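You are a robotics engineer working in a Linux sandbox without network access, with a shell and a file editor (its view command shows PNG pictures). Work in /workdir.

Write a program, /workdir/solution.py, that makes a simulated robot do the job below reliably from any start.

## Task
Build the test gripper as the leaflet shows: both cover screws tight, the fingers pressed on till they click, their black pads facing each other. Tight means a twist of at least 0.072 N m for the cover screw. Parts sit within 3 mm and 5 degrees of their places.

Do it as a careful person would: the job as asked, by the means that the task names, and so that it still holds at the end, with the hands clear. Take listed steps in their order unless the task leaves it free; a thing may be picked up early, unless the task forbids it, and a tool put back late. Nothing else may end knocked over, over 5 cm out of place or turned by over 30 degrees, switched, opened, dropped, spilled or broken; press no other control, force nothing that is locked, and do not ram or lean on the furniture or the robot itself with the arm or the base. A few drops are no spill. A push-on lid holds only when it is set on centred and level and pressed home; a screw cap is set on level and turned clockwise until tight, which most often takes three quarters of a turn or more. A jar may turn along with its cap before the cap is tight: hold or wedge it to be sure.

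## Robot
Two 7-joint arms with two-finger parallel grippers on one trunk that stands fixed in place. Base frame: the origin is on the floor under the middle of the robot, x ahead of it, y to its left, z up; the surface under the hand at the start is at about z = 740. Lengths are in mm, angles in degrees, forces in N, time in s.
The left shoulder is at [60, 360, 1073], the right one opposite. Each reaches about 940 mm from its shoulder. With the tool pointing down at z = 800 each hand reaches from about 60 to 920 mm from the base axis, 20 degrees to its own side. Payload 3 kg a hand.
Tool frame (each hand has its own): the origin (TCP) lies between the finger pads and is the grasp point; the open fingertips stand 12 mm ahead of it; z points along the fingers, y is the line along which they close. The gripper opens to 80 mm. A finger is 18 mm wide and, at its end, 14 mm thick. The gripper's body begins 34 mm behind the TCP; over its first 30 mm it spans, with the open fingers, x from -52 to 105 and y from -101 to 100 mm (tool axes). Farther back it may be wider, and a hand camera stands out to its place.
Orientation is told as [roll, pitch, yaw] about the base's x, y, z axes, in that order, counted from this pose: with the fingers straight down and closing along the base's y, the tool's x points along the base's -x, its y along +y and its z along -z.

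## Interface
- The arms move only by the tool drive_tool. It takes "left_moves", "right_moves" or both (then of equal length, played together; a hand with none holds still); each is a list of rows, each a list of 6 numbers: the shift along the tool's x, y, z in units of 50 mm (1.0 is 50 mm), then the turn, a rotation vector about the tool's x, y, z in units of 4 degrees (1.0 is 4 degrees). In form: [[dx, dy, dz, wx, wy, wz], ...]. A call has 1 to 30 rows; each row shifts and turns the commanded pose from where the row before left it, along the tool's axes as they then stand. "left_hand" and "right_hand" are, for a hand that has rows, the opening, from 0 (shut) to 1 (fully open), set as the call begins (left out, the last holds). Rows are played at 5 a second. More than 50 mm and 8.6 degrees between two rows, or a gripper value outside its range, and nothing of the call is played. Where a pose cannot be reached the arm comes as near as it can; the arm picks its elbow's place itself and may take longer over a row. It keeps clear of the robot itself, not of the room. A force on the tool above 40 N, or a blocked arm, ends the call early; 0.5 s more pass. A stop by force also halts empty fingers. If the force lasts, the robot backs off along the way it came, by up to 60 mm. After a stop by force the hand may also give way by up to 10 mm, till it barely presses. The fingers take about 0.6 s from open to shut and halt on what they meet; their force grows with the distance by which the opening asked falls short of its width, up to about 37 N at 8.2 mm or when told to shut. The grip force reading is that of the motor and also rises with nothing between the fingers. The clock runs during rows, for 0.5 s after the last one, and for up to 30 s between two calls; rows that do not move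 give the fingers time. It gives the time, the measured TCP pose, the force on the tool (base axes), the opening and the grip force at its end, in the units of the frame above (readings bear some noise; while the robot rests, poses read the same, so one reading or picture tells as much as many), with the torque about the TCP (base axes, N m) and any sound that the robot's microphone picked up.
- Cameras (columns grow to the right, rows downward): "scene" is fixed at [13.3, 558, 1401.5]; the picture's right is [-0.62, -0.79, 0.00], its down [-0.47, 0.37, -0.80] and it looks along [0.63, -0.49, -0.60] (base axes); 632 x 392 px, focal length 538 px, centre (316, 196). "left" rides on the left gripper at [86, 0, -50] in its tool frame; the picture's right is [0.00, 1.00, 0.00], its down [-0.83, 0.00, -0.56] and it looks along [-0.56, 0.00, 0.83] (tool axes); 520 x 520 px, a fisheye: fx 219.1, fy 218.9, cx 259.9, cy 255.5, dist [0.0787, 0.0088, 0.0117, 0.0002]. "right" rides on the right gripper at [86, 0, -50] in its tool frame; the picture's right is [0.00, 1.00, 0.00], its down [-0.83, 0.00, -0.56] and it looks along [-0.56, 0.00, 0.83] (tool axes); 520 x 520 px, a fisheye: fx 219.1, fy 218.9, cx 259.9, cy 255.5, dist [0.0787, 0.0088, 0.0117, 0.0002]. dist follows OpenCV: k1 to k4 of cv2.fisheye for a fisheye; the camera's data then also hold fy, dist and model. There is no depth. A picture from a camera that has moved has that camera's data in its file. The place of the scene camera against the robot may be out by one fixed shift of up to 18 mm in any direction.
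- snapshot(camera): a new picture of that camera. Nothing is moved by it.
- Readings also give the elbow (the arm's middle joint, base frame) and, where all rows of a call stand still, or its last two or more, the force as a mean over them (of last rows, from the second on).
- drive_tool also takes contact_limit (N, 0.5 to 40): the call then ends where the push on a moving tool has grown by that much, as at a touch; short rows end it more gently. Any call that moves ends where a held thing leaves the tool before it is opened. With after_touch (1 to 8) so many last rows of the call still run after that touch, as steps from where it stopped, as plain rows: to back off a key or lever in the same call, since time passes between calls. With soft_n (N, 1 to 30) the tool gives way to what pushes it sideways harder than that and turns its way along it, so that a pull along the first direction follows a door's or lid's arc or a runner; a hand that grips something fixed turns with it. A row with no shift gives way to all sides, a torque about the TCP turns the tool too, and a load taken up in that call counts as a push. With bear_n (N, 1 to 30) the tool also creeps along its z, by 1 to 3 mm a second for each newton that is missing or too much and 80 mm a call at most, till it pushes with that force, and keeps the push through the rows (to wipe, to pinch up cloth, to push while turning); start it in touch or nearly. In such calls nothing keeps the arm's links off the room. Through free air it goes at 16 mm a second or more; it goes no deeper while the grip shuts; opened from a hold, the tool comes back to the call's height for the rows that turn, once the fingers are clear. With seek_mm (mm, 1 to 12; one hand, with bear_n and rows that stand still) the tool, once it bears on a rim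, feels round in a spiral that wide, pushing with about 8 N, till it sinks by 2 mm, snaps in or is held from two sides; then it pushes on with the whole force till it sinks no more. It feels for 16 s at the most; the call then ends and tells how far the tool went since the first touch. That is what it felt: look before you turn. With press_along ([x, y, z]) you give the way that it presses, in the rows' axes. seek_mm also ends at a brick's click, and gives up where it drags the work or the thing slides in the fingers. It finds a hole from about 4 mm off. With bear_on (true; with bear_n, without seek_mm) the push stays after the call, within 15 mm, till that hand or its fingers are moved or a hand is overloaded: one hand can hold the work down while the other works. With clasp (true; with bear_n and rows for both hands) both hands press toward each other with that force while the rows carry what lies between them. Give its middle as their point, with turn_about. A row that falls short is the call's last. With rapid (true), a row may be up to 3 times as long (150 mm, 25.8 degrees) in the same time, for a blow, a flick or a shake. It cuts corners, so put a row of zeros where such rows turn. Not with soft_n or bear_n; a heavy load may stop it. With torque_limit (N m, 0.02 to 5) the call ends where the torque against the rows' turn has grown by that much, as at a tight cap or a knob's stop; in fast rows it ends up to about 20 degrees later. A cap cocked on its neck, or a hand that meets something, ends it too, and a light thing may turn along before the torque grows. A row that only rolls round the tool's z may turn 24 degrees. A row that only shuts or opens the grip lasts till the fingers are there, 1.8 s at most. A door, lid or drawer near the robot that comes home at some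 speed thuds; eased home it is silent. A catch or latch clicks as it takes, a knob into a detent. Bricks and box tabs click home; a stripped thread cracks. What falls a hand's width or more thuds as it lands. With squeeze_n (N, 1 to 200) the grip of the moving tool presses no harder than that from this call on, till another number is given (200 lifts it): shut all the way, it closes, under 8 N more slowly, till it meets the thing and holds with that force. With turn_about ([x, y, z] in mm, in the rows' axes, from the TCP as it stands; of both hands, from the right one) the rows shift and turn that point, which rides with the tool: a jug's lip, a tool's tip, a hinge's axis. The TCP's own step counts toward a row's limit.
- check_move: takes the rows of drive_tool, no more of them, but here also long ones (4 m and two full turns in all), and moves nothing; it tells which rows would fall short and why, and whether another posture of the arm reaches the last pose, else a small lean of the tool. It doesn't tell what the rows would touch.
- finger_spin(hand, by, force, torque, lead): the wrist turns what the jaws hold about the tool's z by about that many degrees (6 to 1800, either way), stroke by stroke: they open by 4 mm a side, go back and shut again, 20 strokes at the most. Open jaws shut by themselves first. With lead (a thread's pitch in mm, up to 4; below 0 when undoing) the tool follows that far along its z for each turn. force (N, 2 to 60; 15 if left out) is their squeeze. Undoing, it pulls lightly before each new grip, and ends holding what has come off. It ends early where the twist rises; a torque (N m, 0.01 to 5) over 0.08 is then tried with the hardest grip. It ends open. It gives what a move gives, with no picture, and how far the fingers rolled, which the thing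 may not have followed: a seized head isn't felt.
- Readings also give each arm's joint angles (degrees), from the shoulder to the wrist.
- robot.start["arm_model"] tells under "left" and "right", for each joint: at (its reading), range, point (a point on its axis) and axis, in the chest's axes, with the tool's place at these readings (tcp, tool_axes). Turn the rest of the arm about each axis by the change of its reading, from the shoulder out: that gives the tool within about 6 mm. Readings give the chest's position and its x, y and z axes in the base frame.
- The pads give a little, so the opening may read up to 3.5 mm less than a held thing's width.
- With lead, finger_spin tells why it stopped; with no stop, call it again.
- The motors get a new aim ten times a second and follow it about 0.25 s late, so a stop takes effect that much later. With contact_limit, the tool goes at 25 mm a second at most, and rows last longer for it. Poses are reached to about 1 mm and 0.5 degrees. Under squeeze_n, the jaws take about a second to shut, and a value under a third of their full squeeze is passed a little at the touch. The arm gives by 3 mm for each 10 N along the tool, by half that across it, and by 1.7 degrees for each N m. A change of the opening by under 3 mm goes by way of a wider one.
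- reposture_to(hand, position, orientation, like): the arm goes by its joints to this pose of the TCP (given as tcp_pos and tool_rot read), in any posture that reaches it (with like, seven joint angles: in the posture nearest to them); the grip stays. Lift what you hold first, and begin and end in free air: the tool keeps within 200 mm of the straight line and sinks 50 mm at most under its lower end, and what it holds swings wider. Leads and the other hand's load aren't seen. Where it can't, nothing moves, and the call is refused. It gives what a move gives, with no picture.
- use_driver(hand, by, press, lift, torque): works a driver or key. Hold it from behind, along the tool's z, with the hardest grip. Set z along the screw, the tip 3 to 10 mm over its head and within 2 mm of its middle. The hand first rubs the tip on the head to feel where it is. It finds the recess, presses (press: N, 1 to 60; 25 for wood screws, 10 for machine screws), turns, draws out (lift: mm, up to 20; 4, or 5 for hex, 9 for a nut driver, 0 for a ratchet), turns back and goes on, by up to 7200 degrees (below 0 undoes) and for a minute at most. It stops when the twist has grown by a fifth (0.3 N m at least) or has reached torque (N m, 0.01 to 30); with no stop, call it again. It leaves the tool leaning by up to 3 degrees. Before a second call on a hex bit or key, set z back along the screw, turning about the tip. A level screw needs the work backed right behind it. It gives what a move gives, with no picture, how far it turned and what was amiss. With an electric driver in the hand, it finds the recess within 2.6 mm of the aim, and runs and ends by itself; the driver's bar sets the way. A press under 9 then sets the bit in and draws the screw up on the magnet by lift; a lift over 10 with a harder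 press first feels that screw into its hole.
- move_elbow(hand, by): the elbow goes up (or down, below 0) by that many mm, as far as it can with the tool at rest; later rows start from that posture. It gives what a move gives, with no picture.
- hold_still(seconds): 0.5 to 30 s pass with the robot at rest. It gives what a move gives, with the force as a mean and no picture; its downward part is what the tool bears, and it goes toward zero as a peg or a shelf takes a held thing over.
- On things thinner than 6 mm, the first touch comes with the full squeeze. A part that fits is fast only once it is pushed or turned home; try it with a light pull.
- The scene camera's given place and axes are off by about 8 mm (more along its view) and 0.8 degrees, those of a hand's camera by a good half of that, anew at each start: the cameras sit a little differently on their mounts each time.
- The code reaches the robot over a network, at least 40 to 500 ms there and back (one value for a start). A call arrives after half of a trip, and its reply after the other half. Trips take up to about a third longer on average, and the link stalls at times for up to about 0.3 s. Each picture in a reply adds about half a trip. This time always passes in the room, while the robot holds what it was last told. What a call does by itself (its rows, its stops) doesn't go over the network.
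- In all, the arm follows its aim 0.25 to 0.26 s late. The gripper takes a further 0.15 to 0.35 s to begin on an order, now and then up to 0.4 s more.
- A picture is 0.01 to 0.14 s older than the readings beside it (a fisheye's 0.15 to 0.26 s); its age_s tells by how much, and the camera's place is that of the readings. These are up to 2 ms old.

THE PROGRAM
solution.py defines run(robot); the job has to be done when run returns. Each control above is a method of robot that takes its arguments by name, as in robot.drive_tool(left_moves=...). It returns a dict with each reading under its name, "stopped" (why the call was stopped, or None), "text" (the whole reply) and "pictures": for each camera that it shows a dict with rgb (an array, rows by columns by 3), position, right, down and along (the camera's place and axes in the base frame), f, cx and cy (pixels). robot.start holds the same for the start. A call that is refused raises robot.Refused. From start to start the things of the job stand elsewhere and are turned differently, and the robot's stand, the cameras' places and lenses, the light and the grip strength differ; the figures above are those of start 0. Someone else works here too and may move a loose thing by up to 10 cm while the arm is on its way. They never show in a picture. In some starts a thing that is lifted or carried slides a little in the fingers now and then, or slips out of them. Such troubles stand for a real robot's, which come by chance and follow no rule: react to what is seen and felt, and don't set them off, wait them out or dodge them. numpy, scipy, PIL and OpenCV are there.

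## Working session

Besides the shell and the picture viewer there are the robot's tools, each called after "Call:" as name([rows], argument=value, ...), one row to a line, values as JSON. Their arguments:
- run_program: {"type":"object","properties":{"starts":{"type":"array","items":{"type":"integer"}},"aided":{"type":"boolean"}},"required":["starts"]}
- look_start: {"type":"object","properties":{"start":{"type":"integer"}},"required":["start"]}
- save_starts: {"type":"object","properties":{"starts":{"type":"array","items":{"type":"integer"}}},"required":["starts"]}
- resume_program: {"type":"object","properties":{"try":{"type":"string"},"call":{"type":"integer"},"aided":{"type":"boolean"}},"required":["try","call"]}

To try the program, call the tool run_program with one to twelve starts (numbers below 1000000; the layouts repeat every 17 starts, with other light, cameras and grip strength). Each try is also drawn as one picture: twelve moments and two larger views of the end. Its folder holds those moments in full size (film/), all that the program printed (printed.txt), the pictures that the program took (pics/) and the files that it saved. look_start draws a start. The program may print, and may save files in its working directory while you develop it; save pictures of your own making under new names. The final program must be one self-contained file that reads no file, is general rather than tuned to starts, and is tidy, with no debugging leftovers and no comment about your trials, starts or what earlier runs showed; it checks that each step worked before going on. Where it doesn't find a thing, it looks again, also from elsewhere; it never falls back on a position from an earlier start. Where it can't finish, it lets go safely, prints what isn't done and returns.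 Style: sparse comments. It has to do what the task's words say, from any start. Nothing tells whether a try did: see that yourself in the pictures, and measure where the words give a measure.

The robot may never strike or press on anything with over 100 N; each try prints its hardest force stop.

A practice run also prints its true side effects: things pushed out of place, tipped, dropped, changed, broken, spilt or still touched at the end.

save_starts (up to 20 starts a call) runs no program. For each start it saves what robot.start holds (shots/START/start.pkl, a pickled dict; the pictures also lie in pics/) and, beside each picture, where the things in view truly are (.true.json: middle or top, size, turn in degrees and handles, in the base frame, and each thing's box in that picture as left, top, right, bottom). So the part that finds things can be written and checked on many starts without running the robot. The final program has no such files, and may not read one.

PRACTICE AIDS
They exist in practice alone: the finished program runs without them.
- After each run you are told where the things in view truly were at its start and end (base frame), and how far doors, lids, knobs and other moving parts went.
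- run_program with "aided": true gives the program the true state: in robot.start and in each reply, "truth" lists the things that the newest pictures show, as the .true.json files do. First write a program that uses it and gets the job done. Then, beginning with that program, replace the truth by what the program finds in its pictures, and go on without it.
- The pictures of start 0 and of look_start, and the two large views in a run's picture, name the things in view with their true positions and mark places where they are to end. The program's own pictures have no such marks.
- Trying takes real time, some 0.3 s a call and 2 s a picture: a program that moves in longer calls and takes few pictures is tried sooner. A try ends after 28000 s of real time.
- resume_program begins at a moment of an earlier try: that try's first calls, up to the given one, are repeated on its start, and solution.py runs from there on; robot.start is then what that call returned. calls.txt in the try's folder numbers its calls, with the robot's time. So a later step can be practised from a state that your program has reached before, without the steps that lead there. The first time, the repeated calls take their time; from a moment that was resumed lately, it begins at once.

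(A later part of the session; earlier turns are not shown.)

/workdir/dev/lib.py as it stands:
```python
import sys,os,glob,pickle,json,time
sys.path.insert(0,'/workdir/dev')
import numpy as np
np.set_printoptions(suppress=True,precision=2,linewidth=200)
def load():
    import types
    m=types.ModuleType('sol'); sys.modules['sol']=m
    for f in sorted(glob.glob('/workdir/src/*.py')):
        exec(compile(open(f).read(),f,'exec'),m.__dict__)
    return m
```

Call:
resume_program(try="019_start3", call=561, aided=true)

```text
start 3: the program ran to its end; ended at 818 s after 57 calls; force stops 0; side effects: none; picture: runs/020_start3/film.png
truly, at the start (base frame, mm): gripper body middle [581.0, -82.0, 776.0], turned -179.0 degrees; pinion middle [417.0, -7.0, 755.0], turned 103.0 degrees; red cover middle [627.0, -304.0, 761.0], turned -90.0 degrees; jaw rack middle [674.0, 124.0, 767.0], turned 103.0 degrees; jaw rack middle [743.0, -36.0, 757.0], turned 72.0 degrees; gripper finger middle [380.0, 81.0, 783.0], turned 12.0 degrees; cover screw middle [384.0, -16.0, 759.0], turned 46.0 degrees; gripper finger middle [438.0, 194.0, 783.0], turned -129.0 degrees; cover screw middle [413.0, -87.0, 759.0], turned -17.0 degrees; kit screwdriver middle [457.0, -274.0, 765.0], turned -90.0 degrees; gripper kit board middle [531.0, -104.0, 749.0], turned -90.0 degrees
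truly, at the end (base frame, mm): gripper body middle [558.0, -6.0, 776.0], turned -95.0 degrees; red cover middle [558.0, -6.0, 799.0], turned -95.0 degrees; jaw rack middle [560.0, 11.0, 801.0], turned -95.0 degrees; gripper finger middle [556.0, -37.0, 836.0], turned 85.0 degrees; cover screw middle [384.0, -16.0, 759.0], turned 46.0 degrees; gripper finger middle [562.0, 29.0, 836.0], turned -95.0 degrees; cover screw middle [553.0, -63.0, 797.0], turned -37.0 degrees; gripper kit board middle [531.0, -104.0, 749.0], turned -90.0 degrees; kit screwdriver middle [457.0, -274.0, 765.0], turned -90.0 degrees; leaflet middle [918.0, -5.0, 873.0], turned -91.0 degrees
0.03] gap 22.1 22.9 ['stops so far: 1, the hardest at 40 N']
inhand moved [ 1.28 -0.01 -0.3 ] [0.04 0.24 0.13] match 0.54
    [-34.8    0.85   3.17] yaw -0.2 tilt 0.5 [([556.0, -37.0, 837.0], 85.0, 0), ([562.0, 28.0, 836.0], -95.0, 0)]
pull [562.   28.  835.9] F [-0.3  0.4 10.6] T [ 0.   -0.06 -0.01] gap 22.1 23.2 ['stops so far: 1, the hardest at 40 N']
pull [562.1  28.  835.9] F [-0.8  0.6  8.6] T [ 0.02 -0.03 -0.02] gap 22.1 22.9 ['stops so far: 1, the hardest at 40 N']
pull [562.   28.7 835.9] F [-1.3 -0.6  6.2] T [-0.07 -0.06 -0.05] gap 22.1 23.4 ['stops so far: 1, the hardest at 40 N']
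pull [561.8  29.  836. ] F [-0.6 -1.4  4.7] T [-0.06 -0.05 -0.03] gap 22.1 22.8 ['stops so far: 1, the hardest at 40 N']
[([562.0, 29.0, 836.0], -95.0, 0)] [([557.0, -19.0, 801.0], 85.0, 0)]
['[33.42  0.57  8.03] yaw -179.4 tilt 0.5', '[-36.71   0.67   7.19] yaw -0.1 tilt 0.6'] [([556.0, -37.0, 837.0], 85.0, 0), ([562.0, 29.0, 836.0], -95.0, 0)]
top [554.6 -32.4 881.9] F [ 0.1 -0.7  0.7] T [-0.01  0.    0.01] gap 0.2 18.4 ['heard: snap', 'stops so far: 1, the hardest at 40 N', "stopped in row 7 (left hand): the force on the tool changed by as much as was asked; the commanded pose now lies on the row's line, as far along as the tool got"]
press [554.5 -32.5 881.2] F [0.4 0.  0.6] T [ 0.03  0.02 -0.03] gap 0.2 18.1 ['stops so far: 1, the hardest at 40 N']
press [554.6 -32.7 881.2] F [-1.3  0.9  4. ] T [0.01 0.06 0.01] gap 0.2 18.1 ['stops so far: 1, the hardest at 40 N']
press [555.1 -33.7 881.1] F [-1.4  0.9  6.7] T [0.01 0.09 0.04] gap 0.2 18.0 ['stops so far: 1, the hardest at 40 N']
press [555.1 -33.7 881.1] F [-1.2  1.6  5.5] T [ 0.05  0.06 -0.01] gap 0.2 17.7 ['stops so far: 1, the hardest at 40 N']
press [555.1 -33.2 881. ] F [-1.7  0.6  9.5] T [ 0.04  0.08 -0.02] gap 0.2 18.1 ['stops so far: 1, the hardest at 40 N']
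press [555.3 -33.8 881. ] F [-3.7  2.7 12.4] T [0.06 0.16 0.01] gap 0.2 17.6 ['stops so far: 1, the hardest at 40 N']
press [555.3 -33.6 881. ] F [-3.4  1.9 13.3] T [0.08 0.14 0.04] gap 0.2 18.5 ['stops so far: 1, the hardest at 40 N']
press [555.3 -33.7 881. ] F [-4.5  2.  18.2] T [0.05 0.18 0.02] gap 0.2 18.1 ['stops so far: 1, the hardest at 40 N']
press [555.3 -33.9 881. ] F [-5.2  1.4 20. ] T [0.04 0.18 0.01] gap 0.2 17.5 ['stops so far: 1, the hardest at 40 N']
press [555.3 -33.7 881. ] F [-3.2  0.8 20.5] T [0.04 0.21 0.  ] gap 0.2 17.6 ['stops so far: 1, the hardest at 40 N']
[([556.0, -37.0, 836.0], 85.0, 0), ([562.0, 29.0, 836.0], -95.0, 0)]
```

```bash
cd /workdir; cat runs/020_start3/printed.txt | sed "s/'stops so far[^']*',\?//" | cut -c1-250
```

```text
on [561.8  29.  840.6] F [-1.5  0.5  0.1] T [-0.01  0.02  0.01] gap 22.1 22.5 []
press [562.   29.  839.7] F [0.1 0.6 0.7] T [-0.01 -0.02 -0.02] gap 22.1 23.5 []
    [-34.43   0.43   6.67] yaw 0.1 tilt 0.0
press [562.   29.  839.3] F [-0.2 -0.1  2.1] T [0.02 0.   0.01] gap 22.1 22.7 []
    [-34.5    0.44   6.27] yaw 0.1 tilt 0.1
press [561.9  29.5 838.4] F [ 0.3 -1.2  3. ] T [-0.02 -0.11 -0.01] gap 22.1 23.3 ['heard: snap', ]
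    [-34.93   0.43   5.37] yaw 0.1 tilt 0.2
press [562.   29.4 838.4] F [-1.6  0.3  7.1] T [ 0.08 -0.06 -0.02] gap 22.1 23.0 []
    [-34.9    0.54   5.37] yaw 0.1 tilt 0.2
press [562.1  29.3 838.4] F [-1.7  0.   6.8] T [ 0.06 -0.05  0.  ] gap 22.1 23.0 []
    [-34.81   0.65   5.37] yaw 0.1 tilt 0.2
press [562.2  29.4 838.3] F [-1.4  0.   7.4] T [ 0.02 -0.04  0.02] gap 22.1 22.7 []
    [-34.85   0.8    5.27] yaw 0.1 tilt 0.3
press [561.9  29.2 838.1] F [-1.2  0.8 11.7] T [ 0.06 -0.02 -0.01] gap 22.1 23.0 []
    [-34.63   0.53   5.07] yaw 0.1 tilt 0.3
press [562.   28.9 838.1] F [-4.2  2.1 15.3] T [ 0.06  0.08 -0.05] gap 22.1 22.9 []
    [-34.34   0.59   5.07] yaw -0.0 tilt 0.2
press [562.1  28.8 838. ] F [-4.6  1.9 17.1] T [ 0.05  0.04 -0.06] gap 22.1 22.6 []
    [-34.25   0.69   4.97] yaw -0.0 tilt 0.2
press [562.1  28.8 837.9] F [-5.   2.4 19. ] T [ 0.02  0.11 -0.04] gap 22.1 23.1 []
    [-34.25   0.7    4.87] yaw -0.0 tilt 0.2
press [562.2  28.7 836.9] F [-4.5  2.8 19.7] T [ 0.05  0.07 -0.02] gap 22.1 23.0 []
    [-34.1    0.94   3.87] yaw -0.1 tilt 0.4
press [562.2  28.6 836.9] F [-6.3  4.6 20.2] T [ 0.02  0.12 -0.05] gap 22.1 22.8 []
    [-34.     0.95   3.87] yaw -0.1 tilt 0.4
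press [562.1  28.2 836.1] F [-6.6  2.5 21.9] T [0.05 0.08 0.  ] gap 22.1 23.0 []
    [-33.59   0.9    3.07] yaw -0.1 tilt 0.4
press [562.1  28.1 835.9] F [-3.7  3.5 21.7] T [0.05 0.07 0.  ] gap 22.1 22.8 []
    [-33.5    0.97   2.87] yaw -0.1 tilt 0.5
eased [562.   28.  835.9] F [-0.2 -0.5 10.3] T [ 0.02 -0.05 -0.03] gap 22.1 22.9 []
inhand moved [ 1.28 -0.01 -0.3 ] [0.04 0.24 0.13] match 0.54
    [-34.8    0.85   3.17] yaw -0.2 tilt 0.5 [([556.0, -37.0, 837.0], 85.0, 0), ([562.0, 28.0, 836.0], -95.0, 0)]
pull [562.   28.  835.9] F [-0.3  0.4 10.6] T [ 0.   -0.06 -0.01] gap 22.1 23.2 []
pull [562.1  28.  835.9] F [-0.8  0.6  8.6] T [ 0.02 -0.03 -0.02] gap 22.1 22.9 []
pull [562.   28.7 835.9] F [-1.3 -0.6  6.2] T [-0.07 -0.06 -0.05] gap 22.1 23.4 []
pull [561.8  29.  836. ] F [-0.6 -1.4  4.7] T [-0.06 -0.05 -0.03] gap 22.1 22.8 []
[([562.0, 29.0, 836.0], -95.0, 0)] [([557.0, -19.0, 801.0], 85.0, 0)]
['[33.42  0.57  8.03] yaw -179.4 tilt 0.5', '[-36.71   0.67   7.19] yaw -0.1 tilt 0.6'] [([556.0, -37.0, 837.0], 85.0, 0), ([562.0, 29.0, 836.0], -95.0, 0)]
top [554.6 -32.4 881.9] F [ 0.1 -0.7  0.7] T [-0.01  0.    0.01] gap 0.2 18.4 ['heard: snap',  "stopped in row 7 (left hand): the force on the tool changed by as much as was asked; the commanded pose now lies on the row's line, as far along as the to
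press [554.5 -32.5 881.2] F [0.4 0.  0.6] T [ 0.03  0.02 -0.03] gap 0.2 18.1 []
press [554.6 -32.7 881.2] F [-1.3  0.9  4. ] T [0.01 0.06 0.01] gap 0.2 18.1 []
press [555.1 -33.7 881.1] F [-1.4  0.9  6.7] T [0.01 0.09 0.04] gap 0.2 18.0 []
press [555.1 -33.7 881.1] F [-1.2  1.6  5.5] T [ 0.05  0.06 -0.01] gap 0.2 17.7 []
press [555.1 -33.2 881. ] F [-1.7  0.6  9.5] T [ 0.04  0.08 -0.02] gap 0.2 18.1 []
press [555.3 -33.8 881. ] F [-3.7  2.7 12.4] T [0.06 0.16 0.01] gap 0.2 17.6 []
press [555.3 -33.6 881. ] F [-3.4  1.9 13.3] T [0.08 0.14 0.04] gap 0.2 18.5 []
press [555.3 -33.7 881. ] F [-4.5  2.  18.2] T [0.05 0.18 0.02] gap 0.2 18.1 []
press [555.3 -33.9 881. ] F [-5.2  1.4 20. ] T [0.04 0.18 0.01] gap 0.2 17.5 []
press [555.3 -33.7 881. ] F [-3.2  0.8 20.5] T [0.04 0.21 0.  ] gap 0.2 17.6 []
[([556.0, -37.0, 836.0], 85.0, 0), ([562.0, 29.0, 836.0], -95.0, 0)]
```

```bash
cd /workdir
python3 - <<'EOF'
import sys; sys.path.insert(0,'dev')
from tools import *
for s in range(17):
    seen={}
    for f in glob.glob('shots/%d/**/*.true.json'%s,recursive=True):
        t=json.load(open(f)); t=t if isinstance(t,list) else t.get('things',t)
        for x in t: seen[(x['name'],tuple(x['centre']))]=x
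    b=[x for x in seen.values() if 'board' in x['name']]; l=[x for x in seen.values() if 'leaflet' in x['name']]
    print(s,[(x['centre'],x['yaw']) for x in b],[(x['centre'],x['yaw'],x['tilt'],x['size'],x['foot_top_z']) for x in l], (np.array(l[0]['centre'])-b[0]['centre']) if b and l else '')
print(b)
EOF
```

```text
0 [([545.0, -30.0, 749.0], -90.0)] [([884.0, -83.0, 873.0], -83.0, 0, [420.0, 193.0, 265.0], [740.0, 1005.0])] [339. -53. 124.]
1 [([550.0, -127.0, 749.0], -89.0)] [] 
2 [([550.0, -155.0, 749.0], -89.0)] [([897.0, -33.0, 873.0], -86.0, 0, [420.0, 193.0, 265.0], [740.0, 1005.0])] [347. 122. 124.]
3 [([531.0, -104.0, 749.0], -90.0)] [] 
4 [] [] 
5 [([582.0, -103.0, 749.0], -91.0)] [] 
6 [([647.0, -38.0, 749.0], -88.0)] [([989.0, -9.0, 873.0], -89.0, 0, [420.0, 193.0, 265.0], [740.0, 1005.0])] [342.  29. 124.]
7 [([495.0, -80.0, 749.0], -90.0)] [([850.0, -81.0, 873.0], -88.0, 0, [420.0, 193.0, 265.0], [740.0, 1005.0])] [355.  -1. 124.]
8 [([545.0, -80.0, 749.0], -90.0)] [] 
9 [([486.0, -49.0, 749.0], -89.0)] [([852.0, 43.0, 873.0], -90.0, 0, [420.0, 193.0, 265.0], [740.0, 1005.0])] [366.  92. 124.]
10 [([645.0, -30.0, 749.0], -90.0)] [] 
11 [([609.0, -65.0, 749.0], -91.0)] [] 
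12 [([583.0, -47.0, 749.0], -91.0)] [([918.0, -120.0, 873.0], -90.0, 0, [420.0, 193.0, 265.0], [740.0, 1005.0])] [335. -73. 124.]
13 [([490.0, -23.0, 749.0], -89.0)] [([859.0, 36.0, 873.0], -85.0, 0, [420.0, 193.0, 265.0], [740.0, 1005.0])] [369.  59. 124.]
14 [([597.0, -76.0, 749.0], -91.0)] [] 
15 [([684.0, -39.0, 749.0], -88.0)] [] 
16 [([595.0, -30.0, 749.0], -90.0)] [([948.0, 45.0, 873.0], -95.0, 0, [420.0, 193.0, 265.0], [740.0, 1005.0])] [353.  75. 124.]
[{'name': 'gripper kit board', 'centre': [595.0, -30.0, 749.0], 'size': [620.0, 320.0, 18.0], 'yaw': -90.0, 'tilt': 0, 'foot_top_z': [740.0, 758.0], 'box': [-14, 89, 406, 276]}]
```

View /workdir/start0/pics/000_scene.png

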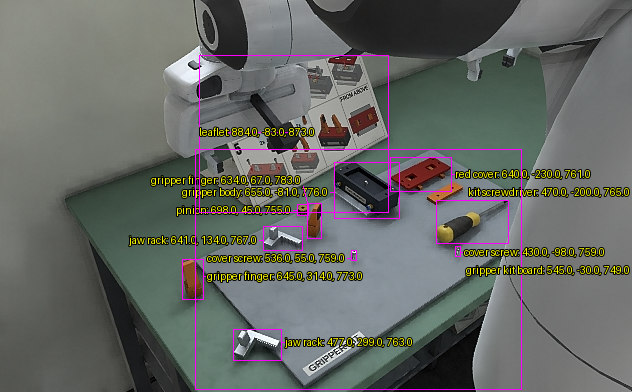

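```bash
cd /workdir && wc -l src/*.py dev/*.py && cat src/a_geom.py src/b_shapes.py
```

```text
  161 src/a_geom.py
   61 src/b_shapes.py
  195 src/c_vision.py
  172 src/d_arm.py
   74 dev/base.py
   11 dev/e1.py
   16 dev/e2.py
   32 dev/ex.py
   10 dev/lib.py
   76 dev/tools.py
    8 dev/v4.py
  816 total
"""Builds the test gripper: pinion, two racks, cover, two screws, two fingers."""
import itertools

import cv2
import numpy as np
from scipy import ndimage
from scipy.spatial import ConvexHull, cKDTree
from scipy.spatial.transform import Rotation

X, Y, Z = np.eye(3)
DOWN = np.diag([-1.0, 1.0, -1.0])
HANDS = ('left', 'right')


class Trouble(Exception):
    """A step did not work out."""


# ---------------------------------------------------------------- geometry

def unit(v):
    return v / (np.linalg.norm(v, axis=-1, keepdims=True) + 1e-12)


def turn(axis, degrees):
    return Rotation.from_rotvec(np.radians(degrees) * np.asarray(axis, float)).as_matrix()


def pose(p=(0, 0, 0), R=None):
    T = np.eye(4)
    T[:3, 3] = p
    if R is not None:
        T[:3, :3] = R
    return T


def inverse(T):
    return pose(-T[:3, :3].T @ T[:3, 3], T[:3, :3].T)


def carry(T, P):
    return np.asarray(P, float) @ T[:3, :3].T + T[:3, 3]


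def shifted(T, d):
    return pose(T[:3, 3] + d, T[:3, :3])


def nudged(T, d):
    return T @ pose(d[:3], Rotation.from_rotvec(d[3:]).as_matrix())


def rotvec(R):
    return Rotation.from_matrix(R).as_rotvec()


def angle(a, b):
    return np.degrees(np.arctan2(np.linalg.norm(np.cross(a, b)), np.dot(a, b)))


def heading(v):
    return np.degrees(np.arctan2(v[1], v[0]))


def apart(A, B):
    """Distance and angle between two poses."""
    return (np.linalg.norm(A[:3, 3] - B[:3, 3]),
            np.degrees(np.linalg.norm(rotvec(A[:3, :3].T @ B[:3, :3]))))


def swing(a, b):
    """The shortest rotation that takes direction a to direction b."""
    axis = np.cross(a, b)
    if np.linalg.norm(axis) < 1e-9:
        axis = np.cross(a, X if abs(a[0]) < 0.9 else Y)
    return turn(unit(axis), angle(a, b))


def box(x0, x1, y0, y1, z0, z1):
    return np.array(list(itertools.product((x0, x1), (y0, y1), (z0, z1))), float)


def ring(radius, z, x=0.0, y=0.0, n=24):
    a = np.arange(n) * 2 * np.pi / n
    return np.stack([x + radius * np.cos(a), y + radius * np.sin(a), np.full(n, float(z))], 1)


def lathe(profile, x=0.0, y=0.0, n=24):
    return np.vstack([ring(r, z, x, y, n) for r, z in profile])


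class Shape:
    """A union of convex solids, with points sampled along the edges that a camera can see."""

    def __init__(self, solids, marks=(), step=2.0):
        hulls = [ConvexHull(s) for s in solids]
        self.corners = np.vstack(solids)
        planes = [h.equations[np.unique(h.equations.round(4) + 0.0, axis=0, return_index=True)[1]] for h in hulls]
        self.planes = np.vstack(planes)
        self.firsts = np.cumsum([0] + [len(p) for p in planes[:-1]])
        self.middle = (self.corners.min(0) + self.corners.max(0)) / 2
        self.radius = np.linalg.norm(self.corners - self.middle, axis=1).max()
        rows = []
        for h in hulls:
            for i, others in enumerate(h.neighbors):
                for k, j in enumerate(others):
                    na, nb = h.equations[i, :3], h.equations[j, :3]
                    if j > i and na @ nb < 0.9999:
                        a, b = h.points[np.delete(h.simplices[i], k)]
                        rows += [(p, unit(b - a), na, nb) for p in self.along(a, b, step)]
        rows = np.array(rows)
        rows = rows[self.is_edge(rows)]
        drawn = [(p, unit(b - a), n, n) for loop, n in marks
                 for a, b in zip(loop, np.roll(loop, 1, 0)) for p in self.along(a, b, step)]
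        rounded = np.einsum('ij,ij->i', rows[:, 2], rows[:, 3]) > 0.84
        self.rounded = np.r_[rounded, np.zeros(len(drawn), bool)]
        self.points, self.tangents, self.na, self.nb = np.array(list(rows) + drawn).transpose(1, 0, 2)
        self.skin = self.spread(hulls, 3.0 if self.radius < 150 else 10.0)

    @staticmethod
    def along(a, b, step):
        n = max(1, int(np.linalg.norm(b - a) / step))
        return a + (b - a) * (np.arange(n)[:, None] + 0.5) / n

    def is_edge(self, rows):
        a = np.radians(np.arange(36) * 10 + 3)[:, None, None]
        around = np.cos(a) * rows[:, 2] + np.sin(a) * np.cross(rows[:, 1], rows[:, 2])
        filled = (self.distance(rows[:, 0] + 0.1 * around) < 0).sum(0)
        return (filled != 18) & (filled < 33)

    def spread(self, hulls, step):
        out = [self.corners]
        for h in hulls:
            for a, b, c in h.points[h.simplices]:
                n = int(max(np.linalg.norm(b - a), np.linalg.norm(c - a), np.linalg.norm(c - b)) / step) + 1
                u, v = np.tril_indices(n + 1)
                out.append(a + np.outer(u / n, b - a) + np.outer(v / n, c - b))
        P = np.vstack(out)
        P = P[np.unique(np.floor(P / step), axis=0, return_index=True)[1]]
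        return P[self.distance(P) > -0.3]

    def distance(self, P):
        """How far points lie outside (a lower bound); below zero inside."""
        d = P @ self.planes[:, :3].T + self.planes[:, 3]
        return np.maximum.reduceat(d, self.firsts, axis=-1).min(-1)

    def hides(self, P, eye, grow=-0.05):
        d0 = P @ self.planes[:, :3].T + self.planes[:, 3] - grow
        slope = self.planes[:, :3] @ eye + self.planes[:, 3] - grow - d0
        slope[np.abs(slope) < 1e-9] = 1e-9
        t = -d0 / slope
        enter = np.maximum.reduceat(np.where(slope < 0, t, 0), self.firsts, axis=1)
        leave = np.minimum.reduceat(np.where(slope > 0, t, 1), self.firsts, axis=1)
        return (np.maximum(enter, 0) < np.minimum(leave, 1)).any(1)

    def seen_from(self, eye):
        sight = eye - self.points
        fa, fb = np.einsum('ij,ij->i', sight, self.na) > 0, np.einsum('ij,ij->i', sight, self.nb) > 0
        lengthwise = np.abs(np.einsum('ij,ij->i', unit(sight), self.tangents)) > 0.95
        found = np.flatnonzero(np.where(self.rounded, fa != fb, fa | fb) & ~lengthwise)
        return found[~self.hides(self.points[found], eye)]


# ---------------------------------------------------------------- the kit, in mm

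def rectangle(x0, x1, y0, y1, z):
    return np.array([(x0, y0, z), (x1, y0, z), (x1, y1, z), (x0, y1, z)], float)


SCREW_X, POST_X, POCKET, BODY_HEIGHT, COVER_THICK = 57.0, 35.0, 12.0, 46.0, 6.0

# Body: the origin is the middle of its top face, x its long way.
BODY = Shape(
    [box(-66, 66, -27, 27, -36, -POCKET), box(-66, -46, -27, 27, -POCKET, 0), box(46, 66, -27, 27, -POCKET, 0),
     box(-46, 46, 21.6, 27, -POCKET, 0), box(-46, 46, -27, -21.6, -POCKET, 0),
     box(-49.5, 49.5, -41.5, 41.5, -BODY_HEIGHT, -37), box(-30, 30, -20, 20, -37, -36)],
    [(ring(2.5, 0, s * SCREW_X, 0, 10), Z) for s in (-1, 1)], step=3.0)

# Cover: the origin is the middle of its underside.
COVER = Shape(
    [box(-66, 66, s * 8, s * 27, 0, 6) for s in (-1, 1)] + [box(s * 43.5, s * 66, -8, 8, 0, 6) for s in (-1, 1)]
    + [box(-18.5, 18.5, -8, 8, 0, 6)],
    [(ring(r, 6, s * SCREW_X, s * y, 10), Z) for s in (-1, 1) for r, y in ((2.75, 0), (2.2, 18))], step=3.0)

# Rack: the origin is under its post, x runs along its toothed arm.
RACK = Shape(
    [box(-9, 9, -21, 21, 0, 11), box(9, 48, 10, 21, 0, 11),
     np.vstack([box(-5, 5, -7, 7, 11, 32), rectangle(-4, 4, -6, 6, 34)])], step=1.5)

# Finger: the origin is under its socket, x points the way its pad faces.
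FINGER = Shape(
    [box(-9.5, 9.5, -11.5, 11.5, 0, 24),
     np.vstack([rectangle(-9.5, 9.5, -9.5, 9.5, 24), rectangle(1.6, 9.5, -9.5, 9.5, 66)]),
     box(9.5, 12, -8.5, 8.5, 40, 64)], step=1.5)

PINION = Shape([lathe([(10.6, 0), (10.6, 11)], n=20)], [(ring(3.15, 11, n=40), Z), (ring(3.15, 0, n=40), -Z)], step=2.0)

# Screw: the origin is its tip.
SCREW = Shape([lathe([(2.3, 0), (2.3, 14)], n=16), lathe([(4.5, 14), (4.5, 16.5), (3.5, 18)], n=16)], step=1.0)

# Screwdriver: the origin is its tip, z runs up its handle.
DRIVER = Shape(
    [lathe([(0.5, 0), (2.85, 4), (2.85, 101)], n=12), lathe([(8, 101), (12.2, 104), (13.3, 110), (12.5, 125.7)], n=16),
     lathe([(12.3, 125.7), (15.4, 142), (16.2, 160), (16.5, 193), (15, 199.5), (10.5, 203), (5, 204)], n=16)],
    [(np.array([a, b]), unit((a + b) * (1, 1, 0))) for loop in (ring(2.95, 13.5, n=6), ring(16.6, 187.7, n=16))
     for a, b in zip(loop, np.roll(loop, 1, 0))], step=4.0)

# The robot's own hand, in its tool frame. A jaw's origin is on its pad.
JAW = Shape([box(-8.7, 8.7, 0.3, 14.7, -6.3, 11), box(-10.5, 10.5, 12, 25.5, -34, -22),
             np.vstack([rectangle(-9, 9, 8, 15, -6), rectangle(-10.5, 10.5, 15, 25.5, -22)])], step=20.0)
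BROW = Shape([box(-21, 21, -101, 101, -60, -34)], step=40.0)
PALM = Shape([np.vstack([rectangle(-21, 21, -101, 101, -34), box(-32, 32, -104, 104, -110, -60)]),
              box(-53, -30, -50, 50, -82, -44), box(66, 106, -15, 15, -70, -31), box(30, 70, -6, 6, -90, -50),
              lathe([(50, -100), (62, -150), (62, -290)], n=10)], step=20.0)

# The lines of the open jaws that the hand's own camera sees clearly.
JAW_LINES = [((7.8, 41, 9.7), (7.8, 48.5, 9.7)), ((-8.5, 41, -6.3), (-8.5, 48.5, -6.3)),
             ((8.8, 49.45, -5), (8.8, 49.45, 8.5)), ((8.45, 54.6, -4), (8.45, 54.6, 8.5)),
             ((8, 48.75, -6), (-7, 48.75, -6)), ((8.85, 56.35, -8.1), (10.05, 63.85, -20.1)),
             ((10.35, 65.3, -24), (10.35, 65.3, -32))]
OPEN_JAWS = Shape([box(-1, 1, -1, 1, -200, -199)],
                  [(np.array(ends) * (1, s, 1), X) for ends in JAW_LINES for s in (-1, 1)], step=2.0)
```

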